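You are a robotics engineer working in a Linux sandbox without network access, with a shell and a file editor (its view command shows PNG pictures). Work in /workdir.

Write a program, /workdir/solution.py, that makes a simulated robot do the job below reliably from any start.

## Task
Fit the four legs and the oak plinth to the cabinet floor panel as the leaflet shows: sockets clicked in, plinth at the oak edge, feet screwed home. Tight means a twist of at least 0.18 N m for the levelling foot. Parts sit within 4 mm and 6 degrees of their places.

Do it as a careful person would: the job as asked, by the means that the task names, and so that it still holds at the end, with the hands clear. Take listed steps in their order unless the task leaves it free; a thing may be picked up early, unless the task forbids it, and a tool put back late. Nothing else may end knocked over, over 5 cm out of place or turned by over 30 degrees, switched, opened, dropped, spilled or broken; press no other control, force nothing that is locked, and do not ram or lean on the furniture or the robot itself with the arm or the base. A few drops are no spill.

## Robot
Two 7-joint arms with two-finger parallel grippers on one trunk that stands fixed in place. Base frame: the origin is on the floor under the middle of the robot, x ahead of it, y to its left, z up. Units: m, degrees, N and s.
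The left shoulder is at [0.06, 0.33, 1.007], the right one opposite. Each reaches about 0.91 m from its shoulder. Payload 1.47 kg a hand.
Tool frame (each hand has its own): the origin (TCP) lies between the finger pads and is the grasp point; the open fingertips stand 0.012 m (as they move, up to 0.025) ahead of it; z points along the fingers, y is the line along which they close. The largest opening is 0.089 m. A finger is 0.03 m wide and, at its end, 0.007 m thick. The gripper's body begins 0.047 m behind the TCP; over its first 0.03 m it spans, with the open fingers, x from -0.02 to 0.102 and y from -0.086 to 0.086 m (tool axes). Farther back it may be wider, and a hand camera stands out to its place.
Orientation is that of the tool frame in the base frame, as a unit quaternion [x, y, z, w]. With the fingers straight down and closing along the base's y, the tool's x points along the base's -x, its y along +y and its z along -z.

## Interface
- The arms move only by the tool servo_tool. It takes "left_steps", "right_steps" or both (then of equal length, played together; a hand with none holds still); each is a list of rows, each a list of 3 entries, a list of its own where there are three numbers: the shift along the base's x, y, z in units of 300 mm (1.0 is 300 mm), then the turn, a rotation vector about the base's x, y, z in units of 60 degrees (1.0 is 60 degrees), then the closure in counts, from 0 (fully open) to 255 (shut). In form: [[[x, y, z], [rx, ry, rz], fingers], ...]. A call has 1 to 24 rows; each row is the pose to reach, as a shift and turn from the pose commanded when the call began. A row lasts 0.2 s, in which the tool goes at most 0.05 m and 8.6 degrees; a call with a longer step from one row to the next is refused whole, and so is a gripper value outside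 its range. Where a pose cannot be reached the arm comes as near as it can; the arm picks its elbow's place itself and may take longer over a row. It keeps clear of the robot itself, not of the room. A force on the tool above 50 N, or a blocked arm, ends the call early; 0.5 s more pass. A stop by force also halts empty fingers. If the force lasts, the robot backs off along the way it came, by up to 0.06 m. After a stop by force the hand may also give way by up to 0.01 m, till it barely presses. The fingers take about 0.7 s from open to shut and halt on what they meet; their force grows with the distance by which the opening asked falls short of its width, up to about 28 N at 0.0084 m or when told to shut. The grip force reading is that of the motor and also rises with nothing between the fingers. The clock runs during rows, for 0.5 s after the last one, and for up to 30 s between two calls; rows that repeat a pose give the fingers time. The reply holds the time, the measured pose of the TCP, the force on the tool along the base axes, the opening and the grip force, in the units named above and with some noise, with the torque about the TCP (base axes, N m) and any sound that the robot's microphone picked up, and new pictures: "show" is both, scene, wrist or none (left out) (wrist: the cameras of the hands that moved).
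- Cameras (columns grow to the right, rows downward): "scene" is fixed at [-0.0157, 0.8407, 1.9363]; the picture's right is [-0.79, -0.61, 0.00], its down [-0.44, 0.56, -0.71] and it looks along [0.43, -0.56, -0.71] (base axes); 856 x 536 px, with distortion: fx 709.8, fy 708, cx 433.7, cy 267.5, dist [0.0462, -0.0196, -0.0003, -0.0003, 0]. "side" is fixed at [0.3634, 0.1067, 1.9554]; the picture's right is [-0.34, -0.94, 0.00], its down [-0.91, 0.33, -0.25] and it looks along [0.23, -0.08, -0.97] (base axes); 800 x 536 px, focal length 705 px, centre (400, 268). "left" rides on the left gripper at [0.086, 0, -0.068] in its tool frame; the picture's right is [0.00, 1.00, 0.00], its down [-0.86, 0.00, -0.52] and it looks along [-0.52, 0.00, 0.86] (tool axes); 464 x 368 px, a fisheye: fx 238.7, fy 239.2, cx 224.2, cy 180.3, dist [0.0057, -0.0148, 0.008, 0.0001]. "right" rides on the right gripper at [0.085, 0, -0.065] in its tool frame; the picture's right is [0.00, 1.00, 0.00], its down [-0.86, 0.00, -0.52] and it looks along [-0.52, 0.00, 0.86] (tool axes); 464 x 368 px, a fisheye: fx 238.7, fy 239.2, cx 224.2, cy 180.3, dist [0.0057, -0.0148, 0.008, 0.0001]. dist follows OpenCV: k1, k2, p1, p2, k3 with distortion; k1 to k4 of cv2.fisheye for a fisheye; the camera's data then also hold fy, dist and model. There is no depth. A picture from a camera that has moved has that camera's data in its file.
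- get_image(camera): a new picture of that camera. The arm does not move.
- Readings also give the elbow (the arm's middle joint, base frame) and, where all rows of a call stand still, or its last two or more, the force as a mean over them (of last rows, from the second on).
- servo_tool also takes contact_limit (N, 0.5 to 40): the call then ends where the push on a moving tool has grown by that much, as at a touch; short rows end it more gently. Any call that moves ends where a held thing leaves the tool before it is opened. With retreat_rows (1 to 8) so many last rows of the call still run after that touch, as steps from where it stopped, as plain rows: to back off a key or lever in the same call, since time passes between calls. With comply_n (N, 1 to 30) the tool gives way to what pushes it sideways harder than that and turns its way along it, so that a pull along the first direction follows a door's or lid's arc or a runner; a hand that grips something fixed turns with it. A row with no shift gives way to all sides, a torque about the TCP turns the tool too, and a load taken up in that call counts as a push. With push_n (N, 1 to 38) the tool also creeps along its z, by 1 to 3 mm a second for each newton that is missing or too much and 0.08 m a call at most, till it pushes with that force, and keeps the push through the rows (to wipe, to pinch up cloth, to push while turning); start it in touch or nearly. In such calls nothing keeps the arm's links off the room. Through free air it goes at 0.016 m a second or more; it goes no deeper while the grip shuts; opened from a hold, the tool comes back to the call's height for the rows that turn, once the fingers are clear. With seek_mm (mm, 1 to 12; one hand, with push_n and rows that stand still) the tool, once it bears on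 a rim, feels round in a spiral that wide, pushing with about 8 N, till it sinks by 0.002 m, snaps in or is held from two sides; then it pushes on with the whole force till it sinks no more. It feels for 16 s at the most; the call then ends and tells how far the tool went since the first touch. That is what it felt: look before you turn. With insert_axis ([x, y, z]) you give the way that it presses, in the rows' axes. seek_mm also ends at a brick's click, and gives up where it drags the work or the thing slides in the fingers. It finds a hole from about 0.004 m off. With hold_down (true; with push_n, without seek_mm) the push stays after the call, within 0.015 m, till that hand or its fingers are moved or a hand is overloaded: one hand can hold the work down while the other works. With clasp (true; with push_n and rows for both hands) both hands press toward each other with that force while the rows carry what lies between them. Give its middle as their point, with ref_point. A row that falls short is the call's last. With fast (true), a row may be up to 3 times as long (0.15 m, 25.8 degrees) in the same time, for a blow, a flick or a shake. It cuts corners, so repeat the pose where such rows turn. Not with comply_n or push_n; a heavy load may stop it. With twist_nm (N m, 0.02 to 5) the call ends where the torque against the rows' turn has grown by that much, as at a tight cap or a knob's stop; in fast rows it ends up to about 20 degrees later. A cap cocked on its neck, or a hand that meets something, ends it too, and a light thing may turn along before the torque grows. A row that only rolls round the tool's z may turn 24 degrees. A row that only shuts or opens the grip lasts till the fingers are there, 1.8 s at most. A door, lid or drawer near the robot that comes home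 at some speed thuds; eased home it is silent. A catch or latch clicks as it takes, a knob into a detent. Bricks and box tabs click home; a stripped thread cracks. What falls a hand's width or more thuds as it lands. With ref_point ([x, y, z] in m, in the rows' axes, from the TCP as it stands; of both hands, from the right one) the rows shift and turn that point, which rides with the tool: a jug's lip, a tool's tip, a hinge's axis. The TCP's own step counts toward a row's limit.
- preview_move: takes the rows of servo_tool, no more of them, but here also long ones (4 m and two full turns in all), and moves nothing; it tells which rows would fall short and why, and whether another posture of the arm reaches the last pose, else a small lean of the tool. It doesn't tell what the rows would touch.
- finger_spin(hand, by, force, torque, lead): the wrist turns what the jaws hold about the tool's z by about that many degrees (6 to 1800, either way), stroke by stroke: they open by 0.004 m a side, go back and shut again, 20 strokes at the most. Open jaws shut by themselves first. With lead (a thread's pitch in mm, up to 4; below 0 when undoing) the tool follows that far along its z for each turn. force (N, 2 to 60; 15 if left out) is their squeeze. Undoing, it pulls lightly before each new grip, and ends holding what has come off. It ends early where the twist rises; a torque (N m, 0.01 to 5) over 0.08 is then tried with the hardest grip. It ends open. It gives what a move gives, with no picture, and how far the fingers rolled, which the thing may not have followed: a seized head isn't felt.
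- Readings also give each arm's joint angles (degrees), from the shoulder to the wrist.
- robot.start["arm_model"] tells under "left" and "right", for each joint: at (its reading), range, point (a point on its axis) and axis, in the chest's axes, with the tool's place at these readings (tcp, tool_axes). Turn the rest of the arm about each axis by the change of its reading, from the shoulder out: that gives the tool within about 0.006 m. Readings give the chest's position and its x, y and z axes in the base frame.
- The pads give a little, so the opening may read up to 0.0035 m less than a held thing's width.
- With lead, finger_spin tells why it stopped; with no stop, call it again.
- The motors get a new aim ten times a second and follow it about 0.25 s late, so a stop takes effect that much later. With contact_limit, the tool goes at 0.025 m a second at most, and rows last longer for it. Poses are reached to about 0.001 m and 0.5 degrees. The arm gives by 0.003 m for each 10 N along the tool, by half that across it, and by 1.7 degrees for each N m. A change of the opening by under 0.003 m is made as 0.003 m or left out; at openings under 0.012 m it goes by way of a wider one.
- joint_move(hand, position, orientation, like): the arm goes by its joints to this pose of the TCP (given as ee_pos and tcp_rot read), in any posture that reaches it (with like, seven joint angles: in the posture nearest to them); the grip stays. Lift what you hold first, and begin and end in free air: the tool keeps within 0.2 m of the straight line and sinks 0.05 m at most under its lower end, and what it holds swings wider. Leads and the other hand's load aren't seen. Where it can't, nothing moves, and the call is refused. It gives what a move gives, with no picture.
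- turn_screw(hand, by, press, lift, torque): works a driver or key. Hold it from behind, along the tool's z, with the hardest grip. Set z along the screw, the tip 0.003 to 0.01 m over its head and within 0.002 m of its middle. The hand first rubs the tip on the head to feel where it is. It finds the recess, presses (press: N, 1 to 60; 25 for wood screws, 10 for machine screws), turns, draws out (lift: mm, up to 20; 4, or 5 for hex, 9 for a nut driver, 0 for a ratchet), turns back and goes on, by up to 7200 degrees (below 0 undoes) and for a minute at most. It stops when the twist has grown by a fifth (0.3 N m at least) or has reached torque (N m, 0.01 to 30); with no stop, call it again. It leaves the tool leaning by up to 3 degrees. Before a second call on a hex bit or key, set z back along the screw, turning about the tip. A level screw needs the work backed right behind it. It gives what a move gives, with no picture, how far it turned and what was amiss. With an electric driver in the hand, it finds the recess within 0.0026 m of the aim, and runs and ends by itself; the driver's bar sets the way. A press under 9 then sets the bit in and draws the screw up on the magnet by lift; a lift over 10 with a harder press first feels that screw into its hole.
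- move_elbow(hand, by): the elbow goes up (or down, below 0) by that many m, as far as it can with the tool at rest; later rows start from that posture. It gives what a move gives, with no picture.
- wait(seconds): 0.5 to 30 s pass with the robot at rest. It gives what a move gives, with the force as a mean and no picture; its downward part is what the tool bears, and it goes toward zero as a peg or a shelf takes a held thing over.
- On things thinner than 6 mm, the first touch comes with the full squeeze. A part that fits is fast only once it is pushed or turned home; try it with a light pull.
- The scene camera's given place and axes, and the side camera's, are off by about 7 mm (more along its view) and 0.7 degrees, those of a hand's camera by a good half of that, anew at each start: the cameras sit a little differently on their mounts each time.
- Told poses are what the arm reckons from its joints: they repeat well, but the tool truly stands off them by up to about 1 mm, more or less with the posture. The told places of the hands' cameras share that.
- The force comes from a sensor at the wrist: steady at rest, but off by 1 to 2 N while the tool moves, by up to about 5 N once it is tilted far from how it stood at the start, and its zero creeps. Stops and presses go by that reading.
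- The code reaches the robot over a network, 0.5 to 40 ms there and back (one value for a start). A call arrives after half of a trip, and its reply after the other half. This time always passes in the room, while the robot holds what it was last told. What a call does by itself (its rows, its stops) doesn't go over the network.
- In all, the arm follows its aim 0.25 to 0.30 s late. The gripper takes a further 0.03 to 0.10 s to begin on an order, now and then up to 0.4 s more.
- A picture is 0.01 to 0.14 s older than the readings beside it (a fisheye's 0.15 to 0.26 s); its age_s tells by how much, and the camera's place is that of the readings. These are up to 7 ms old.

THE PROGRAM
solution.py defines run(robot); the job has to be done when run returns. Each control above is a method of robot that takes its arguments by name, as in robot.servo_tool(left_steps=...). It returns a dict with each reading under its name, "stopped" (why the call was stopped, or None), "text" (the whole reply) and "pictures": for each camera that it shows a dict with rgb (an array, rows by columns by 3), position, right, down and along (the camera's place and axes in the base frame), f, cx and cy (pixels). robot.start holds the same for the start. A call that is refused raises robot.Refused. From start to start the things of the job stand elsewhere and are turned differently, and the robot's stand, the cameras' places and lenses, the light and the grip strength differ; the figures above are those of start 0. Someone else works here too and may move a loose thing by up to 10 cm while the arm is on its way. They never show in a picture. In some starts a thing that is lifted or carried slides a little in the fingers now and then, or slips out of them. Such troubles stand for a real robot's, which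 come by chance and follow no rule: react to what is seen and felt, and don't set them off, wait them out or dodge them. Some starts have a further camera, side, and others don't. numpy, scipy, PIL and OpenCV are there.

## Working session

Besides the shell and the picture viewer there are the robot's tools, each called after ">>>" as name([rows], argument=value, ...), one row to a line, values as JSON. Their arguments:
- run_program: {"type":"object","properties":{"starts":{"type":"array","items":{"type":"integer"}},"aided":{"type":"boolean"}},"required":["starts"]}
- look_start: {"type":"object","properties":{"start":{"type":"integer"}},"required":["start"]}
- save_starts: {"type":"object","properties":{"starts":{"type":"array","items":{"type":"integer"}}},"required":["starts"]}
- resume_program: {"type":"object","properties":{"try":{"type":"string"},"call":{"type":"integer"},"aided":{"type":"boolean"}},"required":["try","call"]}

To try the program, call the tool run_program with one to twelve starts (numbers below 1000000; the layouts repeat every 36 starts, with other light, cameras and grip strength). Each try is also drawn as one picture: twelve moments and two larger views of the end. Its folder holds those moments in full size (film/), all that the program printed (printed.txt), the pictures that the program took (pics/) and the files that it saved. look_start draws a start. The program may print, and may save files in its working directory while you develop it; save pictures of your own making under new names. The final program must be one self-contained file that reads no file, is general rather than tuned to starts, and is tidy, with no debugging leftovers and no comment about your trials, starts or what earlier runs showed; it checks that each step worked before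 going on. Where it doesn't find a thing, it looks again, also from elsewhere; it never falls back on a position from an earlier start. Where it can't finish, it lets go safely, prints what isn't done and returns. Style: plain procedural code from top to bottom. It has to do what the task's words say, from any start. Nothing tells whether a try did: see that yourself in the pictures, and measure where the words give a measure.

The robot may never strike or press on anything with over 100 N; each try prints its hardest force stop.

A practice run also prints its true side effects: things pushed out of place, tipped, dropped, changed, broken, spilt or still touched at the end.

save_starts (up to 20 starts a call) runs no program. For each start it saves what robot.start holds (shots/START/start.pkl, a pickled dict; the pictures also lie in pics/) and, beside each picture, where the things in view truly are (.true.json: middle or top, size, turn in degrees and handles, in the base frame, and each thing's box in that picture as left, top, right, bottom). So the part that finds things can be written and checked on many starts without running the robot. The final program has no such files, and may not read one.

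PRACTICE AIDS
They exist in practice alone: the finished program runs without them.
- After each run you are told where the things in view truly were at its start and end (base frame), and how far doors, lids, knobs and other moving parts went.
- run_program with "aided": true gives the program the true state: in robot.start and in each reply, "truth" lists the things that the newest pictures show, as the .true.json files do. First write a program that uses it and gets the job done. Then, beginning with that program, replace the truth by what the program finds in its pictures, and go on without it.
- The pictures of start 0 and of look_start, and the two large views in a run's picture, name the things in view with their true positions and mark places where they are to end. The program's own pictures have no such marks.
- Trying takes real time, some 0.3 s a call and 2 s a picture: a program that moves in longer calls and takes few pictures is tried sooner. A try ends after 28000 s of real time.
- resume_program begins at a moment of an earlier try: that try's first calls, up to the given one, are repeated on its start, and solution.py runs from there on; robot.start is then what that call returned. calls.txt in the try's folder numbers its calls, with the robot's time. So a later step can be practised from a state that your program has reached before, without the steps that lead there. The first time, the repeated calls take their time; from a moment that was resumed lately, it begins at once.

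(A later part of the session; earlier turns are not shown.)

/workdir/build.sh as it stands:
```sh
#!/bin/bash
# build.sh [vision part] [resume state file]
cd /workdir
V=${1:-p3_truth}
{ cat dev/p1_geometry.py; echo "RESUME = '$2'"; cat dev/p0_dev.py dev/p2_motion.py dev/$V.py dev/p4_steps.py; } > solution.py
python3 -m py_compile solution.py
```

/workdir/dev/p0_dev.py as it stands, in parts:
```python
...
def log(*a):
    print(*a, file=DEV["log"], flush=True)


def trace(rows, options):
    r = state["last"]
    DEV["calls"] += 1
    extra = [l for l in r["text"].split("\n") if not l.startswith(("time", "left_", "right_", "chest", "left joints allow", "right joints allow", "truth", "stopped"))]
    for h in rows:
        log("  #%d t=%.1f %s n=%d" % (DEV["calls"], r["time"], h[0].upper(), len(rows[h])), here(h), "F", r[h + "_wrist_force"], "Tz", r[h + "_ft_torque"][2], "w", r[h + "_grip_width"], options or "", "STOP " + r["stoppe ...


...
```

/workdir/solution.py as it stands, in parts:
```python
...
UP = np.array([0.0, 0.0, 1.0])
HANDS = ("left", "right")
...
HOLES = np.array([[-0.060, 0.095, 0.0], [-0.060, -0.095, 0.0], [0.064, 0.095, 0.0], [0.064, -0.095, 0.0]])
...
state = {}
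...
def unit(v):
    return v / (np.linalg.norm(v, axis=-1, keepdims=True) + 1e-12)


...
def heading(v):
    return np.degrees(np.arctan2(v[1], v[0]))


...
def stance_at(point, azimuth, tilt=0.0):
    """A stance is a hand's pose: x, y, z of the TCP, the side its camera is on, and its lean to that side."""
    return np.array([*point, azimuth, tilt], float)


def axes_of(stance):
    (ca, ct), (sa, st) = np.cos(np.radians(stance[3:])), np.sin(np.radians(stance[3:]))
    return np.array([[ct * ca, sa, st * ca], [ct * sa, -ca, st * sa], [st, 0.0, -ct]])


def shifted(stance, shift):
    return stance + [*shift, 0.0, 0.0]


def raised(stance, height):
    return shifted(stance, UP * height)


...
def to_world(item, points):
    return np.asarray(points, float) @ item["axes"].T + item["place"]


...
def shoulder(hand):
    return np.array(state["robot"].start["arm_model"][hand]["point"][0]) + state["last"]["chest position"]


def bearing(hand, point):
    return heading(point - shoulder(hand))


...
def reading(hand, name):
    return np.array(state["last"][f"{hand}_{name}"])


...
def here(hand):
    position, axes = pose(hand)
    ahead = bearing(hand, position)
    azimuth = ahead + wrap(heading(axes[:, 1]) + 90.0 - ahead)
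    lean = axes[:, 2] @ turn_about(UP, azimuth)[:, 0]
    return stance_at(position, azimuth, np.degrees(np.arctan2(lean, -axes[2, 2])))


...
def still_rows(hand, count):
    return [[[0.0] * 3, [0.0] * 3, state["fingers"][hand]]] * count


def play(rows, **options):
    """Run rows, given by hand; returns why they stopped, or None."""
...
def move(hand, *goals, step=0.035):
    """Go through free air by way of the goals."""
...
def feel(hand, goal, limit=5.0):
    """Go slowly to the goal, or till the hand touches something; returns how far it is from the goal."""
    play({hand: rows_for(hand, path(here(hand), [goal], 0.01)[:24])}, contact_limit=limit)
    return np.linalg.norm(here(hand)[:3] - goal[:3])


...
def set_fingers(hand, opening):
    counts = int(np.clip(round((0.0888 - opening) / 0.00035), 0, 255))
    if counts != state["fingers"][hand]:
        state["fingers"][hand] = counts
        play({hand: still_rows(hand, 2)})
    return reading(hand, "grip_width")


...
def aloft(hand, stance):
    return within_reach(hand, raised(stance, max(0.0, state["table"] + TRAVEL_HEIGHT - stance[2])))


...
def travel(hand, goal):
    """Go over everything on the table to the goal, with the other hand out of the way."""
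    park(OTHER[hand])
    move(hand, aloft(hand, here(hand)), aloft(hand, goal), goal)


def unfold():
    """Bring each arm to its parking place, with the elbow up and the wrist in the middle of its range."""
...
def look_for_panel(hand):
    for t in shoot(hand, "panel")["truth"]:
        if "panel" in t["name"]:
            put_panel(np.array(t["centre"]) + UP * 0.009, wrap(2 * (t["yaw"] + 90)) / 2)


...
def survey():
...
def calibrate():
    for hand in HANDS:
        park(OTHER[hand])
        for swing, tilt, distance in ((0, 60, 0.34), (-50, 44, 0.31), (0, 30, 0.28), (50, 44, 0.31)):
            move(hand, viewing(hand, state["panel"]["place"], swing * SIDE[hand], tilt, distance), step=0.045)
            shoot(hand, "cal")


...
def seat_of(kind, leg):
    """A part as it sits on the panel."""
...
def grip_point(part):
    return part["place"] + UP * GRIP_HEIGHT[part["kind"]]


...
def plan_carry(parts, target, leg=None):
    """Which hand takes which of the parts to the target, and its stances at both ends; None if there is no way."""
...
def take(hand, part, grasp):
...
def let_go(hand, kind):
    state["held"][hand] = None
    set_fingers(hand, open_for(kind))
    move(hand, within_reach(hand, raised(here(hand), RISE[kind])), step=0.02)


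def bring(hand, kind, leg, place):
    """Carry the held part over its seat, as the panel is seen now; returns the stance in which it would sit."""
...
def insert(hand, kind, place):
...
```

>>> run_program(starts=[1,2,3,4,5,6,7,8], aided=true)

```text
start 1: the program crashed; ended at 25 s after 15 calls; force stops 0; side effects: none; picture: runs/012_start1/film.png
truly, at the start (base frame, m): cabinet floor panel middle [0.663, -0.058, 0.749], turned -88.0 degrees; leg tube middle [0.583, 0.151, 0.787], turned -110.0 degrees; leg tube middle [0.545, 0.224, 0.787], turned -98.0 degrees; leg tube middle [0.587, 0.288, 0.787], turned -75.0 degrees; leg tube middle [0.669, 0.374, 0.787], turned -106.0 degrees; oak plinth middle [0.715, -0.419, 0.788], turned 0.0 degrees; leg socket middle [0.682, 0.283, 0.766], turned -90.0 degrees; levelling foot middle [0.593, -0.287, 0.757], turned -89.0 degrees; leg socket middle [0.682, 0.197, 0.766], turned -90.0 degrees; levelling foot middle [0.672, -0.263, 0.757], turned -116.0 degrees; leg socket middle [0.768, 0.283, 0.766], turned -90.0 degrees; levelling foot middle [0.756, -0.289, 0.757], turned -93.0 degrees; leg socket middle [0.768, 0.197, 0.766], turned -90.0 degrees; levelling foot middle [0.834, -0.293, 0.757], turned -104.0 degrees
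truly, at the end (base frame, m): cabinet floor panel middle [0.663, -0.058, 0.749], turned -88.0 degrees; leg tube middle [0.583, 0.151, 0.787], turned -110.0 degrees; leg tube middle [0.545, 0.224, 0.787], turned -98.0 degrees; leg tube middle [0.587, 0.288, 0.787], turned -75.0 degrees; leg tube middle [0.669, 0.374, 0.787], turned -106.0 degrees; oak plinth middle [0.715, -0.419, 0.788], turned 0.0 degrees; leg socket middle [0.682, 0.283, 0.766], turned -90.0 degrees; levelling foot middle [0.593, -0.287, 0.757], turned -89.0 degrees; leg socket middle [0.682, 0.197, 0.766], turned -90.0 degrees; levelling foot middle [0.672, -0.263, 0.757], turned -116.0 degrees; leg socket middle [0.768, 0.283, 0.766], turned -90.0 degrees; levelling foot middle [0.756, -0.289, 0.757], turned -93.0 degrees; leg socket middle [0.768, 0.197, 0.766], turned -90.0 degrees; levelling foot middle [0.834, -0.293, 0.757], turned -104.0 degrees; leaflet middle [0.99, -0.105, 0.873], turned -92.0 degrees
Traceback (most recent call last):
  File "solution.py", line 692, in run
    calibrate()
    ~~~~~~~~~^^
  File "solution.py", line 405, in calibrate
    move(hand, viewing(hand, state["panel"]["place"], swing * SIDE[hand], tilt, distance), step=0.045)
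    ~~~~^^^^^^^^^^^^^^^^^^^^^^^^^^^^^^^^^^^^^^^^^^^^^^^^^^^^^^^^^^^^^^^^^^^^^^^^^^^^^^^^^^^^^^^^^^^^^^
  File "solution.py", line 278, in move
    raise Trouble(f"the {hand} hand did not get through: {stopped or 'out of reach'}")
<run_path>.Trouble: the left hand did not get through: out of reach

start 2: the program crashed; ended at 25 s after 16 calls; force stops 0; side effects: none; picture: runs/012_start2/film.png
truly, at the start (base frame, m): cabinet floor panel middle [0.675, -0.076, 0.749], turned -100.0 degrees; leg tube middle [0.556, 0.133, 0.787], turned -83.0 degrees; leg tube middle [0.602, 0.214, 0.787], turned -78.0 degrees; leg tube middle [0.59, 0.288, 0.787], turned -117.0 degrees; leg tube middle [0.633, 0.351, 0.787], turned -72.0 degrees; oak plinth middle [0.715, -0.419, 0.788], turned 0.0 degrees; leg socket middle [0.682, 0.283, 0.766], turned -90.0 degrees; levelling foot middle [0.584, -0.303, 0.757], turned -83.0 degrees; leg socket middle [0.682, 0.197, 0.766], turned -90.0 degrees; levelling foot middle [0.682, -0.295, 0.757], turned -89.0 degrees; leg socket middle [0.768, 0.283, 0.766], turned -90.0 degrees; levelling foot middle [0.758, -0.322, 0.757], turned -83.0 degrees; leg socket middle [0.768, 0.197, 0.766], turned -90.0 degrees; levelling foot middle [0.836, -0.331, 0.757], turned -92.0 degrees
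truly, at the end (base frame, m): cabinet floor panel middle [0.675, -0.076, 0.749], turned -100.0 degrees; leg tube middle [0.556, 0.133, 0.787], turned -83.0 degrees; leg tube middle [0.602, 0.214, 0.787], turned -78.0 degrees; leg tube middle [0.59, 0.288, 0.787], turned -117.0 degrees; leg tube middle [0.633, 0.351, 0.787], turned -72.0 degrees; oak plinth middle [0.715, -0.419, 0.788], turned 0.0 degrees; leg socket middle [0.682, 0.283, 0.766], turned -90.0 degrees; levelling foot middle [0.584, -0.303, 0.757], turned -83.0 degrees; leg socket middle [0.682, 0.197, 0.766], turned -90.0 degrees; levelling foot middle [0.682, -0.295, 0.757], turned -89.0 degrees; leg socket middle [0.768, 0.283, 0.766], turned -90.0 degrees; levelling foot middle [0.758, -0.322, 0.757], turned -83.0 degrees; leg socket middle [0.768, 0.197, 0.766], turned -90.0 degrees; levelling foot middle [0.836, -0.331, 0.757], turned -92.0 degrees; leaflet middle [1.02, -0.053, 0.873], turned -97.0 degrees
Traceback (most recent call last):
  File "solution.py", line 692, in run
    calibrate()
    ~~~~~~~~~^^
  File "solution.py", line 405, in calibrate
    move(hand, viewing(hand, state["panel"]["place"], swing * SIDE[hand], tilt, distance), step=0.045)
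    ~~~~^^^^^^^^^^^^^^^^^^^^^^^^^^^^^^^^^^^^^^^^^^^^^^^^^^^^^^^^^^^^^^^^^^^^^^^^^^^^^^^^^^^^^^^^^^^^^^
  File "solution.py", line 278, in move
    raise Trouble(f"the {hand} hand did not get through: {stopped or 'out of reach'}")
<run_path>.Trouble: the left hand did not get through: out of reach

start 3: the program crashed; ended at 23 s after 15 calls; force stops 0; side effects: none; picture: runs/012_start3/film.png
truly, at the start (base frame, m): cabinet floor panel middle [0.681, -0.072, 0.749], turned -85.0 degrees; leg tube middle [0.655, 0.129, 0.787], turned -122.0 degrees; leg tube middle [0.598, 0.136, 0.787], turned -111.0 degrees; leg tube middle [0.56, 0.19, 0.787], turned -94.0 degrees; leg tube middle [0.636, 0.403, 0.787], turned -65.0 degrees; oak plinth middle [0.715, -0.419, 0.788], turned 0.0 degrees; leg socket middle [0.682, 0.283, 0.766], turned -90.0 degrees; levelling foot middle [0.575, -0.317, 0.757], turned -90.0 degrees; leg socket middle [0.682, 0.197, 0.766], turned -90.0 degrees; levelling foot middle [0.658, -0.326, 0.757], turned -58.0 degrees; leg socket middle [0.768, 0.283, 0.766], turned -90.0 degrees; levelling foot middle [0.755, -0.322, 0.757], turned -67.0 degrees; leg socket middle [0.768, 0.197, 0.766], turned -90.0 degrees; levelling foot middle [0.876, -0.327, 0.757], turned -102.0 degrees
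truly, at the end (base frame, m): cabinet floor panel middle [0.681, -0.072, 0.749], turned -85.0 degrees; leg tube middle [0.655, 0.129, 0.787], turned -122.0 degrees; leg tube middle [0.598, 0.136, 0.787], turned -111.0 degrees; leg tube middle [0.56, 0.19, 0.787], turned -94.0 degrees; leg tube middle [0.636, 0.403, 0.787], turned -65.0 degrees; oak plinth middle [0.715, -0.419, 0.788], turned 0.0 degrees; leg socket middle [0.682, 0.283, 0.766], turned -90.0 degrees; levelling foot middle [0.575, -0.317, 0.757], turned -90.0 degrees; leg socket middle [0.682, 0.197, 0.766], turned -90.0 degrees; levelling foot middle [0.658, -0.326, 0.757], turned -58.0 degrees; leg socket middle [0.768, 0.283, 0.766], turned -90.0 degrees; levelling foot middle [0.755, -0.322, 0.757], turned -67.0 degrees; leg socket middle [0.768, 0.197, 0.766], turned -90.0 degrees; levelling foot middle [0.876, -0.327, 0.757], turned -102.0 degrees; leaflet middle [0.985, -0.024, 0.873], turned -73.0 degrees
Traceback (most recent call last):
  File "solution.py", line 692, in run
    calibrate()
    ~~~~~~~~~^^
  File "solution.py", line 405, in calibrate
    move(hand, viewing(hand, state["panel"]["place"], swing * SIDE[hand], tilt, distance), step=0.045)
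    ~~~~^^^^^^^^^^^^^^^^^^^^^^^^^^^^^^^^^^^^^^^^^^^^^^^^^^^^^^^^^^^^^^^^^^^^^^^^^^^^^^^^^^^^^^^^^^^^^^
  File "solution.py", line 278, in move
    raise Trouble(f"the {hand} hand did not get through: {stopped or 'out of reach'}")
<run_path>.Trouble: the left hand did not get through: out of reach

start 4: the program crashed; ended at 24 s after 16 calls; force stops 0; side effects: none; picture: runs/012_start4/film.png
truly, at the start (base frame, m): cabinet floor panel middle [0.688, -0.077, 0.749], turned -101.0 degrees; leg tube middle [0.581, 0.141, 0.787], turned -109.0 degrees; leg tube middle [0.593, 0.228, 0.787], turned -112.0 degrees; leg tube middle [0.584, 0.293, 0.787], turned -70.0 degrees; leg tube middle [0.686, 0.378, 0.787], turned -82.0 degrees; oak plinth middle [0.715, -0.419, 0.788], turned 0.0 degrees; leg socket middle [0.682, 0.283, 0.766], turned -90.0 degrees; levelling foot middle [0.573, -0.336, 0.757], turned -108.0 degrees; leg socket middle [0.682, 0.197, 0.766], turned -90.0 degrees; levelling foot middle [0.658, -0.312, 0.757], turned -84.0 degrees; leg socket middle [0.768, 0.283, 0.766], turned -90.0 degrees; levelling foot middle [0.747, -0.31, 0.757], turned -82.0 degrees; leg socket middle [0.768, 0.197, 0.766], turned -90.0 degrees; levelling foot middle [0.845, -0.333, 0.757], turned -65.0 degrees
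truly, at the end (base frame, m): cabinet floor panel middle [0.688, -0.077, 0.749], turned -101.0 degrees; leg tube middle [0.581, 0.141, 0.787], turned -109.0 degrees; leg tube middle [0.593, 0.228, 0.787], turned -112.0 degrees; leg tube middle [0.584, 0.293, 0.787], turned -70.0 degrees; leg tube middle [0.686, 0.378, 0.787], turned -82.0 degrees; oak plinth middle [0.715, -0.419, 0.788], turned 0.0 degrees; leg socket middle [0.682, 0.283, 0.766], turned -90.0 degrees; levelling foot middle [0.573, -0.336, 0.757], turned -108.0 degrees; leg socket middle [0.682, 0.197, 0.766], turned -90.0 degrees; levelling foot middle [0.658, -0.312, 0.757], turned -84.0 degrees; leg socket middle [0.768, 0.283, 0.766], turned -90.0 degrees; levelling foot middle [0.747, -0.31, 0.757], turned -82.0 degrees; leg socket middle [0.768, 0.197, 0.766], turned -90.0 degrees; levelling foot middle [0.845, -0.333, 0.757], turned -65.0 degrees; leaflet middle [1.041, -0.062, 0.873], turned -98.0 degrees
Traceback (most recent call last):
  File "solution.py", line 692, in run
    calibrate()
    ~~~~~~~~~^^
  File "solution.py", line 405, in calibrate
    move(hand, viewing(hand, state["panel"]["place"], swing * SIDE[hand], tilt, distance), step=0.045)
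    ~~~~^^^^^^^^^^^^^^^^^^^^^^^^^^^^^^^^^^^^^^^^^^^^^^^^^^^^^^^^^^^^^^^^^^^^^^^^^^^^^^^^^^^^^^^^^^^^^^
  File "solution.py", line 278, in move
    raise Trouble(f"the {hand} hand did not get through: {stopped or 'out of reach'}")
<run_path>.Trouble: the left hand did not get through: out of reach

start 5: the program crashed; ended at 23 s after 14 calls; force stops 0; side effects: none; picture: runs/012_start5/film.png
truly, at the start (base frame, m): cabinet floor panel middle [0.679, -0.089, 0.749], turned -92.0 degrees; leg tube middle [0.607, 0.143, 0.787], turned -80.0 degrees; leg tube middle [0.581, 0.225, 0.787], turned -124.0 degrees; leg tube middle [0.551, 0.293, 0.787], turned -117.0 degrees; leg tube middle [0.592, 0.373, 0.787], turned -84.0 degrees; oak plinth middle [0.715, -0.419, 0.788], turned 0.0 degrees; leg socket middle [0.682, 0.283, 0.766], turned -90.0 degrees; levelling foot middle [0.582, -0.294, 0.757], turned -81.0 degrees; leg socket middle [0.682, 0.197, 0.766], turned -90.0 degrees; levelling foot middle [0.677, -0.32, 0.757], turned -89.0 degrees; leg socket middle [0.768, 0.283, 0.766], turned -90.0 degrees; levelling foot middle [0.751, -0.331, 0.757], turned -91.0 degrees; leg socket middle [0.768, 0.197, 0.766], turned -90.0 degrees; levelling foot middle [0.887, -0.31, 0.757], turned -115.0 degrees
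truly, at the end (base frame, m): cabinet floor panel middle [0.679, -0.089, 0.749], turned -92.0 degrees; leg tube middle [0.607, 0.143, 0.787], turned -80.0 degrees; leg tube middle [0.581, 0.225, 0.787], turned -124.0 degrees; leg tube middle [0.551, 0.293, 0.787], turned -117.0 degrees; leg tube middle [0.592, 0.373, 0.787], turned -84.0 degrees; oak plinth middle [0.715, -0.419, 0.788], turned 0.0 degrees; leg socket middle [0.682, 0.283, 0.766], turned -90.0 degrees; levelling foot middle [0.582, -0.294, 0.757], turned -81.0 degrees; leg socket middle [0.682, 0.197, 0.766], turned -90.0 degrees; levelling foot middle [0.677, -0.32, 0.757], turned -89.0 degrees; leg socket middle [0.768, 0.283, 0.766], turned -90.0 degrees; levelling foot middle [0.751, -0.331, 0.757], turned -91.0 degrees; leg socket middle [0.768, 0.197, 0.766], turned -90.0 degrees; levelling foot middle [0.887, -0.31, 0.757], turned -115.0 degrees
Traceback (most recent call last):
  File "solution.py", line 692, in run
    calibrate()
    ~~~~~~~~~^^
  File "solution.py", line 405, in calibrate
    move(hand, viewing(hand, state["panel"]["place"], swing * SIDE[hand], tilt, distance), step=0.045)
    ~~~~^^^^^^^^^^^^^^^^^^^^^^^^^^^^^^^^^^^^^^^^^^^^^^^^^^^^^^^^^^^^^^^^^^^^^^^^^^^^^^^^^^^^^^^^^^^^^^
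  File "solution.py", line 278, in move
    raise Trouble(f"the {hand} hand did not get through: {stopped or 'out of reach'}")
<run_path>.Trouble: the left hand did not get through: out of reach

start 6: the program crashed; ended at 20 s after 15 calls; force stops 0; side effects: none; picture: runs/012_start6/film.png
truly, at the start (base frame, m): cabinet floor panel middle [0.706, -0.088, 0.749], turned -80.0 degrees; leg tube middle [0.572, 0.164, 0.787], turned -114.0 degrees; leg tube middle [0.602, 0.227, 0.787], turned -73.0 degrees; leg tube middle [0.587, 0.287, 0.787], turned -115.0 degrees; leg tube middle [0.716, 0.393, 0.787], turned -90.0 degrees; oak plinth middle [0.715, -0.419, 0.788], turned 0.0 degrees; leg socket middle [0.682, 0.283, 0.766], turned -90.0 degrees; levelling foot middle [0.56, -0.301, 0.757], turned -89.0 degrees; leg socket middle [0.682, 0.197, 0.766], turned -90.0 degrees; levelling foot middle [0.646, -0.318, 0.757], turned -55.0 degrees; leg socket middle [0.768, 0.283, 0.766], turned -90.0 degrees; levelling foot middle [0.728, -0.307, 0.757], turned -87.0 degrees; leg socket middle [0.768, 0.197, 0.766], turned -90.0 degrees; levelling foot middle [0.823, -0.329, 0.757], turned -89.0 degrees
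truly, at the end (base frame, m): cabinet floor panel middle [0.706, -0.088, 0.749], turned -80.0 degrees; leg tube middle [0.572, 0.164, 0.787], turned -114.0 degrees; leg tube middle [0.602, 0.227, 0.787], turned -73.0 degrees; leg tube middle [0.587, 0.287, 0.787], turned -115.0 degrees; leg tube middle [0.716, 0.393, 0.787], turned -90.0 degrees; oak plinth middle [0.715, -0.419, 0.788], turned 0.0 degrees; leg socket middle [0.682, 0.283, 0.766], turned -90.0 degrees; levelling foot middle [0.56, -0.301, 0.757], turned -89.0 degrees; leg socket middle [0.682, 0.197, 0.766], turned -90.0 degrees; levelling foot middle [0.646, -0.318, 0.757], turned -55.0 degrees; leg socket middle [0.768, 0.283, 0.766], turned -90.0 degrees; levelling foot middle [0.728, -0.307, 0.757], turned -87.0 degrees; leg socket middle [0.768, 0.197, 0.766], turned -90.0 degrees; levelling foot middle [0.823, -0.329, 0.757], turned -89.0 degrees; leaflet middle [1.038, -0.14, 0.873], turned -103.0 degrees
Traceback (most recent call last):
  File "solution.py", line 692, in run
    calibrate()
    ~~~~~~~~~^^
  File "solution.py", line 405, in calibrate
    move(hand, viewing(hand, state["panel"]["place"], swing * SIDE[hand], tilt, distance), step=0.045)
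    ~~~~^^^^^^^^^^^^^^^^^^^^^^^^^^^^^^^^^^^^^^^^^^^^^^^^^^^^^^^^^^^^^^^^^^^^^^^^^^^^^^^^^^^^^^^^^^^^^^
  File "solution.py", line 278, in move
    raise Trouble(f"the {hand} hand did not get through: {stopped or 'out of reach'}")
<run_path>.Trouble: the left hand did not get through: out of reach

start 7: the program crashed; ended at 25 s after 15 calls; force stops 0; side effects: none; picture: runs/012_start7/film.png
truly, at the start (base frame, m): cabinet floor panel middle [0.721, -0.073, 0.749], turned -74.0 degrees; leg tube middle [0.582, 0.143, 0.787], turned -112.0 degrees; leg tube middle [0.555, 0.212, 0.787], turned -117.0 degrees; leg tube middle [0.6, 0.299, 0.787], turned -82.0 degrees; leg tube middle [0.707, 0.382, 0.787], turned -117.0 degrees; oak plinth middle [0.715, -0.419, 0.788], turned 0.0 degrees; leg socket middle [0.682, 0.283, 0.766], turned -90.0 degrees; levelling foot middle [0.583, -0.31, 0.757], turned -116.0 degrees; leg socket middle [0.682, 0.197, 0.766], turned -90.0 degrees; levelling foot middle [0.67, -0.295, 0.757], turned -93.0 degrees; leg socket middle [0.768, 0.283, 0.766], turned -90.0 degrees; levelling foot middle [0.755, -0.328, 0.757], turned -111.0 degrees; leg socket middle [0.768, 0.197, 0.766], turned -90.0 degrees; levelling foot middle [0.837, -0.326, 0.757], turned -86.0 degrees
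truly, at the end (base frame, m): cabinet floor panel middle [0.721, -0.073, 0.749], turned -74.0 degrees; leg tube middle [0.582, 0.143, 0.787], turned -112.0 degrees; leg tube middle [0.555, 0.212, 0.787], turned -117.0 degrees; leg tube middle [0.6, 0.299, 0.787], turned -82.0 degrees; leg tube middle [0.707, 0.382, 0.787], turned -117.0 degrees; oak plinth middle [0.715, -0.419, 0.788], turned 0.0 degrees; leg socket middle [0.682, 0.283, 0.766], turned -90.0 degrees; levelling foot middle [0.583, -0.31, 0.757], turned -116.0 degrees; leg socket middle [0.682, 0.197, 0.766], turned -90.0 degrees; levelling foot middle [0.67, -0.295, 0.757], turned -93.0 degrees; leg socket middle [0.768, 0.283, 0.766], turned -90.0 degrees; levelling foot middle [0.755, -0.328, 0.757], turned -111.0 degrees; leg socket middle [0.768, 0.197, 0.766], turned -90.0 degrees; levelling foot middle [0.837, -0.326, 0.757], turned -86.0 degrees; leaflet middle [1.031, -0.077, 0.873], turned -101.0 degrees
Traceback (most recent call last):
  File "solution.py", line 692, in run
    calibrate()
    ~~~~~~~~~^^
  File "solution.py", line 405, in calibrate
    move(hand, viewing(hand, state["panel"]["place"], swing * SIDE[hand], tilt, distance), step=0.045)
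    ~~~~^^^^^^^^^^^^^^^^^^^^^^^^^^^^^^^^^^^^^^^^^^^^^^^^^^^^^^^^^^^^^^^^^^^^^^^^^^^^^^^^^^^^^^^^^^^^^^
  File "solution.py", line 278, in move
    raise Trouble(f"the {hand} hand did not get through: {stopped or 'out of reach'}")
<run_path>.Trouble: the left hand did not get through: out of reach

start 8: the program crashed; ended at 21 s after 14 calls; force stops 0; side effects: none; picture: runs/012_start8/film.png
truly, at the start (base frame, m): cabinet floor panel middle [0.72, -0.092, 0.749], turned -86.0 degrees; leg tube middle [0.686, 0.106, 0.787], turned -56.0 degrees; leg tube middle [0.595, 0.221, 0.787], turned -112.0 degrees; leg tube middle [0.559, 0.275, 0.787], turned -98.0 degrees; leg tube middle [0.663, 0.406, 0.787], turned -63.0 degrees; oak plinth middle [0.715, -0.419, 0.788], turned 0.0 degrees; leg socket middle [0.682, 0.283, 0.766], turned -90.0 degrees; levelling foot middle [0.582, -0.305, 0.757], turned -95.0 degrees; leg socket middle [0.682, 0.197, 0.766], turned -90.0 degrees; levelling foot middle [0.674, -0.314, 0.757], turned -75.0 degrees; leg socket middle [0.768, 0.283, 0.766], turned -90.0 degrees; levelling foot middle [0.752, -0.3, 0.757], turned -90.0 degrees; leg socket middle [0.768, 0.197, 0.766], turned -90.0 degrees; levelling foot middle [0.849, -0.304, 0.757], turned -57.0 degrees
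truly, at the end (base frame, m): cabinet floor panel middle [0.72, -0.092, 0.749], turned -86.0 degrees; leg tube middle [0.686, 0.106, 0.787], turned -56.0 degrees; leg tube middle [0.595, 0.221, 0.787], turned -112.0 degrees; leg tube middle [0.559, 0.275, 0.787], turned -98.0 degrees; leg tube middle [0.663, 0.406, 0.787], turned -63.0 degrees; oak plinth middle [0.715, -0.419, 0.788], turned 0.0 degrees; leg socket middle [0.682, 0.283, 0.766], turned -90.0 degrees; levelling foot middle [0.582, -0.305, 0.757], turned -95.0 degrees; leg socket middle [0.682, 0.197, 0.766], turned -90.0 degrees; levelling foot middle [0.674, -0.314, 0.757], turned -75.0 degrees; leg socket middle [0.768, 0.283, 0.766], turned -90.0 degrees; levelling foot middle [0.752, -0.3, 0.757], turned -90.0 degrees; leg socket middle [0.768, 0.197, 0.766], turned -90.0 degrees; levelling foot middle [0.849, -0.304, 0.757], turned -57.0 degrees; leaflet middle [1.026, -0.022, 0.873], turned -76.0 degrees
Traceback (most recent call last):
  File "solution.py", line 692, in run
    calibrate()
    ~~~~~~~~~^^
  File "solution.py", line 405, in calibrate
    move(hand, viewing(hand, state["panel"]["place"], swing * SIDE[hand], tilt, distance), step=0.045)
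    ~~~~^^^^^^^^^^^^^^^^^^^^^^^^^^^^^^^^^^^^^^^^^^^^^^^^^^^^^^^^^^^^^^^^^^^^^^^^^^^^^^^^^^^^^^^^^^^^^^
  File "solution.py", line 278, in move
    raise Trouble(f"the {hand} hand did not get through: {stopped or 'out of reach'}")
<run_path>.Trouble: the left hand did not get through: out of reach
```

```bash
cd /workdir; grep real runs/*/log.txt; cat runs/*_start1/log.txt | cut -c1-170
```

```text
  #1 t=4.8 L n=0 [ 0.5293  0.2799  1.007  -7.8373 40.2157] F [-0.1, 0.4, 0.3] Tz -0.04 w 0.0888 joint_move  
[ 69.5 -45.3 -60.1 143.9 -72.3  36.4  48.3]
  #2 t=9.4 R n=0 [ 0.5294 -0.28    1.0068  8.0885 40.3252] F [-0.4, 0.4, -0.2] Tz -0.05 w 0.0888 joint_move  
[ 69.4 -45.1 -60.2 143.9 -72.3  36.1  48.2]
  #3 t=10.5 L n=3 [ 0.5305  0.2795  1.007  -7.909  39.7368] F [0.2, 0.5, 0.3] Tz -0.05 w 0.0888   
  #4 picture 1 left survey
  #5 t=11.7 R n=3 [ 0.5294 -0.28    1.007   8.0146 39.4802] F [-0.3, 0.1, 0.0] Tz -0.01 w 0.0888   
  #6 picture 2 right survey
  #7 t=14.3 R n=9 [  0.4203  -0.4804   1.0376 -22.6709  10.2566] F [-0.7, 0.2, 0.0] Tz 0.01 w 0.0888   
  #8 t=16.8 L n=6 [  0.5374   0.0235   0.9491 -33.0437  60.0308] F [-0.3, 0.8, 0.5] Tz -0.08 w 0.0888   
  #9 t=18.4 L n=1 [  0.5378   0.0213   0.9482 -32.9322  60.1424] F [-0.3, 1.1, 0.7] Tz -0.1 w 0.0888   
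  #10 picture 3 left cal
  #11 t=20.9 L n=7 [  0.6527   0.0254   0.9535 -82.628   44.2425] F [0.1, 0.6, 0.0] Tz 0.0 w 0.0888   
  #12 picture 4 left cal
  #13 t=22.9 L n=7 [  0.6337  -0.0385   0.9371 -32.2291  29.6989] F [-0.2, 0.6, -0.1] Tz -0.02 w 0.0888   
  #14 picture 5 left cal
  #15 t=25.0 L n=7 [ 0.5873 -0.0791  0.9518 12.5401 42.5876] F [0.0, 0.2, 0.6] Tz -0.02 w 0.0888   ['left hand out of reach, approached as far as the arm can: row 7 (row 
```

```bash
cd /workdir; for d in runs/012*; do echo $d $(stat -c %y $d/v_001* $d/log.txt $d/film.png| cut -c12-19); tail -1 $d/log.txt | sed 's/.*\[.left/left/' | cut -c1-220; grep -A1 joint_move $d/log.txt | grep '^\[' | tr '\n' ' '; echo; done; cat tmp/kin.py | head -5 >/dev/null; cd tmp; python3 kin.py | head -12
```

```text
runs/012_start1 12:14:54 12:15:23 00:00:00
left hand out of reach, approached as far as the arm can: row 7 (row 7: joint 1 at its end (1 is at the shoulder); short by 0.006 m and 5.0 degrees)']
[ 69.5 -45.3 -60.1 143.9 -72.3  36.4  48.3] [ 69.4 -45.1 -60.2 143.9 -72.3  36.1  48.2] 
runs/012_start2 12:15:38 12:15:58 00:00:00
left hand out of reach, approached as far as the arm can: row 6 (row 6: joint 1 at its end (1 is at the shoulder); short by 0.003 m and 2.0 degrees)']
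[ 69.5 -45.1 -60.3 143.8 -72.2  36.2  47.9] [ 69.9 -45.5 -60.3 143.6 -72.   36.9  48. ] 
runs/012_start3 12:14:52 12:15:17 00:00:00
left hand out of reach, approached as far as the arm can: row 6 (row 6: joint 1 at its end (1 is at the shoulder); short by 0.003 m and 2.0 degrees)']
[ 70.  -45.3 -60.3 143.6 -72.3  36.7  48.1] [ 69.9 -45.2 -60.3 143.5 -71.7  36.8  47.5] 
runs/012_start4 12:15:40 12:15:58 00:00:00
left hand out of reach, approached as far as the arm can: row 6 (row 6: joint 1 at its end (1 is at the shoulder); short by 0.006 m and 5.0 degrees)']
[ 69.9 -45.  -60.2 143.6 -72.   36.8  48.1] [ 69.7 -45.2 -60.3 143.7 -72.3  36.5  47.8] 
runs/012_start5 12:14:55 12:15:19 00:00:00
left hand out of reach, approached as far as the arm can: row 6 (row 6: joint 1 at its end (1 is at the shoulder); short by 0.008 m and 6.0 degrees)']
[ 69.7 -45.2 -60.4 143.7 -72.3  36.3  47.8] [ 69.7 -45.  -60.2 143.6 -72.1  36.6  48.1] 
runs/012_start6 12:15:39 12:15:57 00:00:00
left hand out of reach, approached as far as the arm can: row 5 (row 5: joint 1 at its end (1 is at the shoulder); short by 0.005 m and 3.0 degrees)']
[ 69.9 -45.3 -60.4 143.7 -72.4  36.6  48.2] [ 70.1 -45.2 -60.4 143.5 -72.2  36.9  48.1] 
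runs/012_start7 12:15:40 12:15:59 00:00:00
left hand out of reach, approached as far as the arm can: row 6 (row 6: joint 1 at its end (1 is at the shoulder); short by 0.012 m and 9.0 degrees)']
[ 69.9 -45.1 -60.4 143.6 -72.3  36.4  48. ] [ 69.8 -45.3 -60.3 143.6 -72.2  36.7  48. ] 
runs/012_start8 12:14:52 12:15:15 00:00:00
left hand out of reach, approached as far as the arm can: row 5 (row 5: joint 1 at its end (1 is at the shoulder); short by 0.011 m and 8.0 degrees)']
[ 70.  -45.4 -60.2 143.6 -72.2  37.1  48.2] [ 69.4 -44.9 -60.2 143.8 -71.8  36.   47.7] 
left
[-0.0411  0.3301  1.8893]
[[-1. -0. -0.]
 [ 0. -1.  0.]
 [-0.  0.  1.]]
[0.06  0.33  1.007] [ 0.  0. -1.]
[0.06  0.33  1.007] [-0.0001  1.      0.    ]
[0.06 0.33 1.3 ] [ 0. -0. -1.]
[0.1125 0.33   1.3   ] [0. 1. 0.]
[0.0349 0.3299 1.6425] [ 0.0001  0.     -1.    ]
[0.0349 0.3299 1.6425] [ 0.  1. -0.]
[-0.0411  0.33    1.7395] [ 0. -0. -1.]
```

```bash
cd /workdir; python3 - <<'E'
s=open('dev/p0_dev.py').read()
s=s.replace('''"w", r[h + "_grip_width"], options''','''"w", r[h + "_grip_width"], "q", " ".join("%.0f" % a for a in r[h + "_joint angles"]), options''')
open('dev/p0_dev.py','w').write(s)
E
./build.sh; cat >> solution.py <<'E'


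def yaws(leg):
    H = to_world(state["panel"], HOLES[leg])
    t = state["robot"].get_image(camera="side" if "side" in state["robot"].start["pictures"] else "scene")["truth"]
    log("   TRUE", [(q["name"].split()[-1], q["centre"], q["yaw"], q["tilt"]) for q in t if "panel" in q["name"] or np.hypot(*(q["centre"][:2] - H[:2])) < 0.02])


def experiment():
    unfold()
    survey()
    calibrate()
    leg = 0
    for kind in ("socket", "tube", "foot"):
        hand, part, grasp, place = plan_carry([p for p in state["loose"] if p["kind"] == kind], seat_of(kind, leg), leg)
        log("PLAN", kind, hand, grasp, place)
        take(hand, part, grasp)
        place = bring(hand, kind, leg, place)
        if kind == "socket":
            feel(hand, raised(place, -0.002), 4.0)
            inward = unit((shoulder(hand) - place[:3]) * [1, 1, 0])
            play({hand: still_rows(hand, 8)}, push_n=30, insert_axis=unit(0.3 * inward - UP).tolist())
            play({hand: still_rows(hand, 5)}, push_n=1, insert_axis=unit(0.3 * inward - UP).tolist())
            log("off", here(hand) - place)
        else:
            insert(hand, kind, place)
        state["fitted"].append((kind, leg))
        let_go(hand, kind)
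    hand = "left"
    point = grip_point(seat_of("foot", leg)) - UP * 0.003
    set_fingers(hand, 0.066)
    start = stance_at(point, bearing(hand, point) + 120.0)
    travel(hand, raised(start, 0.035))
    feel(hand, start)
    g = state["fingers"][hand]
    for stroke in range(6):
        rows = [[[0, 0, 0], [0, 0, 0], 255]] * 2 + [[[0, 0, 0], [0, 0, -k * 23.5 / 60], 255] for k in range(1, 11)]
        rows += [[[0, 0, 0], [0, 0, -235 / 60], g]] + [[[0, 0, 0], [0, 0, -k * 23.5 / 60], g] for k in range(9, -1, -1)]
        play({hand: rows}, push_n=12.0)
        yaws(leg)
        move(hand, start)
        start[2] = max(start[2] - 0.002, point[2] - 0.005)
    state["fitted"].append(("run down", leg))
    let_go(hand, "foot")
    holder, turner = "left", "right"
    look_for_panel("left")
    turn = heading(state["panel"]["axes"][:, 0])
    hold = stance_at(to_world(state["panel"], HOLES[leg] + UP * 0.068), -110, 88)
    along = axes_of(hold)[:, 2]
    hold = shifted(hold, -0.012 * along)
    start = stance_at(grip_point(seat_of("foot", leg)), 80, 22)
    set_fingers(holder, 0.044)
    back = shifted(hold, -0.04 * along)
    travel(holder, raised(back, 0.1))
    move(holder, back)
    feel(holder, hold)
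    set_fingers(holder, 0.0)
    set_fingers(turner, 0.066)
    move(turner, aloft(turner, start), raised(start, 0.04))
    feel(turner, start)
    for stroke in range(3):
        set_fingers(turner, 0.0)
        yaws(leg)
        for k in range(8):
            play({turner: [[[0, 0, 0], [0, 0, -5 / 60], 255]] * 3})
            log("   STEP", stroke, k, "turner", reading(turner, "ft_torque")[2], "holder", reading(holder, "ft_torque")[2], "az %.1f" % here(turner)[3])
        yaws(leg)
        set_fingers(turner, 0.066)
        log("   OPEN turner", reading(turner, "ft_torque")[2], "holder", reading(holder, "ft_torque")[2])
        move(turner, start)
    start[3] = 45
    move(turner, start)
    set_fingers(turner, 0.0)
    for k in range(8):
        play({turner: [[[0, 0, 0], [0, 0, 5 / 60], 255]] * 3})
        log("   BACK", k, "turner", reading(turner, "ft_torque")[2], "holder", reading(holder, "ft_torque")[2], "az %.1f" % here(turner)[3])
    yaws(leg)


def run(robot):
    state.update({"robot": robot, "last": robot.start, "hand points": {}, "fingers": dict.fromkeys(HANDS, 0),
                  "held": dict.fromkeys(HANDS), "fitted": [], "loose": [], "table": 0.74})
    try:
        experiment()
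    except Exception as e:
        import traceback
        log(traceback.format_exc())
        print(repr(e))
E
```

```text
(no output)
```

>>> run_program(starts=[1,2,3,14], aided=true)

```text
start 1: the program ran to its end; ended at 38 s after 25 calls; force stops 0; side effects: none; picture: runs/013_start1/film.png
truly, at the start (base frame, m): cabinet floor panel middle [0.663, -0.058, 0.749], turned -88.0 degrees; leg tube middle [0.583, 0.151, 0.787], turned -110.0 degrees; leg tube middle [0.545, 0.224, 0.787], turned -98.0 degrees; leg tube middle [0.587, 0.288, 0.787], turned -75.0 degrees; leg tube middle [0.669, 0.374, 0.787], turned -106.0 degrees; oak plinth middle [0.715, -0.419, 0.788], turned 0.0 degrees; leg socket middle [0.682, 0.283, 0.766], turned -90.0 degrees; levelling foot middle [0.593, -0.287, 0.757], turned -89.0 degrees; leg socket middle [0.682, 0.197, 0.766], turned -90.0 degrees; levelling foot middle [0.672, -0.263, 0.757], turned -116.0 degrees; leg socket middle [0.768, 0.283, 0.766], turned -90.0 degrees; levelling foot middle [0.756, -0.289, 0.757], turned -93.0 degrees; leg socket middle [0.768, 0.197, 0.766], turned -90.0 degrees; levelling foot middle [0.834, -0.293, 0.757], turned -104.0 degrees
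truly, at the end (base frame, m): cabinet floor panel middle [0.663, -0.058, 0.749], turned -88.0 degrees; leg tube middle [0.583, 0.151, 0.787], turned -110.0 degrees; leg tube middle [0.545, 0.224, 0.787], turned -98.0 degrees; leg tube middle [0.587, 0.288, 0.787], turned -75.0 degrees; leg tube middle [0.669, 0.374, 0.787], turned -106.0 degrees; oak plinth middle [0.715, -0.419, 0.788], turned 0.0 degrees; leg socket middle [0.682, 0.283, 0.766], turned -90.0 degrees; levelling foot middle [0.593, -0.287, 0.757], turned -89.0 degrees; leg socket middle [0.682, 0.197, 0.766], turned -90.0 degrees; levelling foot middle [0.672, -0.263, 0.757], turned -116.0 degrees; leg socket middle [0.768, 0.283, 0.766], turned -90.0 degrees; levelling foot middle [0.756, -0.289, 0.757], turned -93.0 degrees; leg socket middle [0.768, 0.197, 0.766], turned -90.0 degrees; levelling foot middle [0.834, -0.293, 0.757], turned -104.0 degrees; leaflet middle [0.99, -0.105, 0.873], turned -92.0 degrees
Trouble('the right hand did not get through: out of reach')

start 2: the program ran to its end; ended at 37 s after 25 calls; force stops 0; side effects: none; picture: runs/013_start2/film.png
truly, at the start (base frame, m): cabinet floor panel middle [0.675, -0.076, 0.749], turned -100.0 degrees; leg tube middle [0.556, 0.133, 0.787], turned -83.0 degrees; leg tube middle [0.602, 0.214, 0.787], turned -78.0 degrees; leg tube middle [0.59, 0.288, 0.787], turned -117.0 degrees; leg tube middle [0.633, 0.351, 0.787], turned -72.0 degrees; oak plinth middle [0.715, -0.419, 0.788], turned 0.0 degrees; leg socket middle [0.682, 0.283, 0.766], turned -90.0 degrees; levelling foot middle [0.584, -0.303, 0.757], turned -83.0 degrees; leg socket middle [0.682, 0.197, 0.766], turned -90.0 degrees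; levelling foot middle [0.682, -0.295, 0.757], turned -89.0 degrees; leg socket middle [0.768, 0.283, 0.766], turned -90.0 degrees; levelling foot middle [0.758, -0.322, 0.757], turned -83.0 degrees; leg socket middle [0.768, 0.197, 0.766], turned -90.0 degrees; levelling foot middle [0.836, -0.331, 0.757], turned -92.0 degrees
truly, at the end (base frame, m): cabinet floor panel middle [0.675, -0.076, 0.749], turned -100.0 degrees; leg tube middle [0.556, 0.133, 0.787], turned -83.0 degrees; leg tube middle [0.602, 0.214, 0.787], turned -78.0 degrees; leg tube middle [0.59, 0.288, 0.787], turned -117.0 degrees; leg tube middle [0.633, 0.351, 0.787], turned -72.0 degrees; oak plinth middle [0.715, -0.419, 0.788], turned 0.0 degrees; leg socket middle [0.682, 0.283, 0.766], turned -90.0 degrees; levelling foot middle [0.584, -0.303, 0.757], turned -83.0 degrees; leg socket middle [0.682, 0.197, 0.766], turned -90.0 degrees; levelling foot middle [0.682, -0.295, 0.757], turned -89.0 degrees; leg socket middle [0.768, 0.283, 0.766], turned -90.0 degrees; levelling foot middle [0.758, -0.322, 0.757], turned -83.0 degrees; leg socket middle [0.768, 0.197, 0.766], turned -90.0 degrees; levelling foot middle [0.836, -0.331, 0.757], turned -92.0 degrees; leaflet middle [1.02, -0.053, 0.873], turned -97.0 degrees
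Trouble('the right hand did not get through: out of reach')

start 3: the program ran to its end; ended at 266 s after 162 calls; force stops 0; side effects: pl foot2 is still touched; pl tube1 is still touched; picture: runs/013_start3/film.png
truly, at the start (base frame, m): cabinet floor panel middle [0.681, -0.072, 0.749], turned -85.0 degrees; leg tube middle [0.655, 0.129, 0.787], turned -122.0 degrees; leg tube middle [0.598, 0.136, 0.787], turned -111.0 degrees; leg tube middle [0.56, 0.19, 0.787], turned -94.0 degrees; leg tube middle [0.636, 0.403, 0.787], turned -65.0 degrees; oak plinth middle [0.715, -0.419, 0.788], turned 0.0 degrees; leg socket middle [0.682, 0.283, 0.766], turned -90.0 degrees; levelling foot middle [0.575, -0.317, 0.757], turned -90.0 degrees; leg socket middle [0.682, 0.197, 0.766], turned -90.0 degrees; levelling foot middle [0.658, -0.326, 0.757], turned -58.0 degrees; leg socket middle [0.768, 0.283, 0.766], turned -90.0 degrees; levelling foot middle [0.755, -0.322, 0.757], turned -67.0 degrees; leg socket middle [0.768, 0.197, 0.766], turned -90.0 degrees; levelling foot middle [0.876, -0.327, 0.757], turned -102.0 degrees
truly, at the end (base frame, m): cabinet floor panel middle [0.681, -0.072, 0.749], turned -85.0 degrees; leg tube middle [0.613, 0.017, 0.811], turned -169.0 degrees; leg tube middle [0.595, 0.137, 0.787], turned -109.0 degrees; leg tube middle [0.56, 0.19, 0.787], turned -94.0 degrees; leg tube middle [0.636, 0.403, 0.787], turned -65.0 degrees; oak plinth middle [0.715, -0.419, 0.788], turned 0.0 degrees; leg socket middle [0.613, 0.018, 0.766], turned -118.0 degrees; levelling foot middle [0.575, -0.317, 0.757], turned -90.0 degrees; leg socket middle [0.682, 0.197, 0.766], turned -90.0 degrees; levelling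 foot middle [0.658, -0.326, 0.757], turned -58.0 degrees; leg socket middle [0.768, 0.283, 0.766], turned -90.0 degrees; levelling foot middle [0.613, 0.017, 0.86], turned -51.0 degrees; leg socket middle [0.768, 0.197, 0.766], turned -90.0 degrees; levelling foot middle [0.876, -0.327, 0.757], turned -102.0 degrees; leaflet middle [0.985, -0.024, 0.873], turned -73.0 degrees

start 14: the program ran to its end; ended at 38 s after 25 calls; force stops 0; side effects: none; picture: runs/013_start14/film.png
truly, at the start (base frame, m): cabinet floor panel middle [0.67, -0.068, 0.749], turned -93.0 degrees; leg tube middle [0.564, 0.123, 0.787], turned -110.0 degrees; leg tube middle [0.588, 0.214, 0.787], turned -81.0 degrees; leg tube middle [0.597, 0.274, 0.787], turned -68.0 degrees; leg tube middle [0.59, 0.345, 0.787], turned -80.0 degrees; oak plinth middle [0.715, -0.419, 0.788], turned 0.0 degrees; leg socket middle [0.682, 0.283, 0.766], turned -90.0 degrees; levelling foot middle [0.583, -0.314, 0.757], turned -87.0 degrees; leg socket middle [0.682, 0.197, 0.766], turned -90.0 degrees; levelling foot middle [0.664, -0.295, 0.757], turned -75.0 degrees; leg socket middle [0.768, 0.283, 0.766], turned -90.0 degrees; levelling foot middle [0.75, -0.303, 0.757], turned -112.0 degrees; leg socket middle [0.768, 0.197, 0.766], turned -90.0 degrees; levelling foot middle [0.853, -0.316, 0.757], turned -122.0 degrees
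truly, at the end (base frame, m): cabinet floor panel middle [0.67, -0.068, 0.749], turned -93.0 degrees; leg tube middle [0.564, 0.123, 0.787], turned -110.0 degrees; leg tube middle [0.588, 0.214, 0.787], turned -81.0 degrees; leg tube middle [0.597, 0.274, 0.787], turned -68.0 degrees; leg tube middle [0.59, 0.345, 0.787], turned -80.0 degrees; oak plinth middle [0.715, -0.419, 0.788], turned 0.0 degrees; leg socket middle [0.682, 0.283, 0.766], turned -90.0 degrees; levelling foot middle [0.583, -0.314, 0.757], turned -87.0 degrees; leg socket middle [0.682, 0.197, 0.766], turned -90.0 degrees; levelling foot middle [0.664, -0.295, 0.757], turned -75.0 degrees; leg socket middle [0.768, 0.283, 0.766], turned -90.0 degrees; levelling foot middle [0.75, -0.303, 0.757], turned -112.0 degrees; leg socket middle [0.768, 0.197, 0.766], turned -90.0 degrees; levelling foot middle [0.853, -0.316, 0.757], turned -122.0 degrees; leaflet middle [1.018, 0.055, 0.873], turned -108.0 degrees
Trouble('the right hand did not get through: out of reach')
```

```bash
cd /workdir; L=runs/013_start1/log.txt; head -22 $L | cut -c1-200; grep -E "push_n|TRUE|off" $L | cut -c1-260;  for L in runs/013*/log.txt; do echo $L; grep -E "STEP|OPEN|BACK" $L | awk '{if($1=="STEP")printf "%s/%s ",$5,$7; else if($1=="OPEN") print "| open",$3,$5; else printf "%s/%s ",$4,$6}'; echo; grep heard $L | sed 's/.*heard/heard/'; done
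```

```text
  #1 t=3.8 L n=0 [ 0.4197  0.4798  1.0365 22.9451  9.8599] F [0.0, 0.0, 0.0] Tz 0.0 w 0.0888 q -23 -25 0 133 0 63 0 joint_move  
  #2 t=7.7 R n=0 [  0.4191  -0.4802   1.0372 -22.7989   9.9414] F [-0.3, 0.0, 0.4] Tz 0.01 w 0.0888 q 0 -27 -19 132 -10 64 9 joint_move  
  #3 t=10.0 L n=8 [ 0.5297  0.2801  1.0071 -8.2695 40.0973] F [0.0, 0.6, 0.2] Tz -0.03 w 0.0888 q 1 -22 6 150 13 12 -12   
  #4 picture 1 left survey
  #5 t=12.2 R n=8 [ 0.5299 -0.2806  1.0074  7.7303 39.857 ] F [-0.1, 0.5, -0.1] Tz -0.05 w 0.0888 q 17 -22 -12 150 -10 12 5   
  #6 picture 2 right survey
  #7 t=14.6 R n=9 [  0.4197  -0.4796   1.0364 -21.9793  10.1474] F [0.0, 0.2, 0.2] Tz 0.0 w 0.0888 q 0 -27 -19 133 -10 63 8   
  #8 t=16.4 L n=6 [  0.5374   0.0218   0.9484 -32.4888  59.7833] F [-0.3, 0.8, 0.1] Tz -0.07 w 0.0888 q 45 10 -13 145 -3 -35 4   
  #9 picture 3 left cal
  #10 t=19.4 L n=8 [  0.6526   0.0256   0.9542 -83.0581  44.3753] F [0.0, 0.6, 0.1] Tz 0.02 w 0.0888 q -38 72 86 93 -45 49 -41   
  #11 t=20.2 L n=1 [  0.6525   0.0253   0.9527 -82.4831  44.1301] F [-0.4, 0.9, -0.1] Tz 0.03 w 0.0888 q -38 72 86 93 -45 49 -40   
  #12 picture 4 left cal
  #13 t=22.3 L n=7 [  0.6337  -0.0396   0.9379 -33.0703  29.8594] F [-0.4, 0.3, 0.1] Tz -0.01 w 0.0888 q -16 43 62 97 -59 40 35   
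  #14 picture 5 left cal
  #15 t=24.5 L n=7 [ 0.5827 -0.0829  0.9525 17.3401 43.9393] F [-0.2, 0.4, 0.7] Tz -0.05 w 0.0888 q 18 35 42 90 -73 67 104   
  #16 picture 6 left cal
  #17 t=28.9 L n=19 [ 0.4201  0.4801  1.0371 22.7795  9.8964] F [0.3, -0.2, -0.1] Tz 0.01 w 0.0888 q -16 -25 -5 132 -3 63 2   
  #18 t=31.5 R n=10 [ 0.5272 -0.1195  0.9495 24.3648 59.789 ] F [-0.1, 0.1, 0.1] Tz -0.02 w 0.0888 q -12 2 37 156 2 -38 -2   
  #19 picture 7 right cal
  #20 t=33.6 R n=7 [ 0.6398 -0.1382  0.953  74.0409 44.3261] F [0.1, -0.2, 0.8] Tz 0.0 w 0.0888 q -5 50 12 58 -142 -63 93   
  #21 picture 8 right cal
  #22 t=35.7 R n=7 [ 0.6316 -0.0723  0.9364 24.2725 29.883 ] F [-0.2, 0.5, -0.1] Tz -0.05 w 0.0888 q 39 39 -29 70 -152 -46 162   
runs/013_start1/log.txt

runs/013_start14/log.txt

runs/013_start2/log.txt

runs/013_start3/log.txt
0.0/0.27 0.02/0.27 0.0/0.3 0.0/0.29 0.02/0.29 0.03/0.28 0.02/0.28 0.02/0.27 | open 0.0 0.27
0.02/0.27 0.01/0.27 -0.01/0.26 0.01/0.26 0.0/0.26 0.01/0.27 0.01/0.25 0.0/0.25 | open 0.01 0.26
0.01/0.29 0.01/0.28 0.0/0.28 0.01/0.29 0.0/0.28 0.0/0.29 0.0/0.28 0.0/0.28 | open 0.01 0.27
0.01/0.23 0.01/0.23 0.01/0.26 0.01/0.24 -0.01/0.25 0.01/0.22 0.0/0.24 0.0/0.23 
heard: snap']
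```

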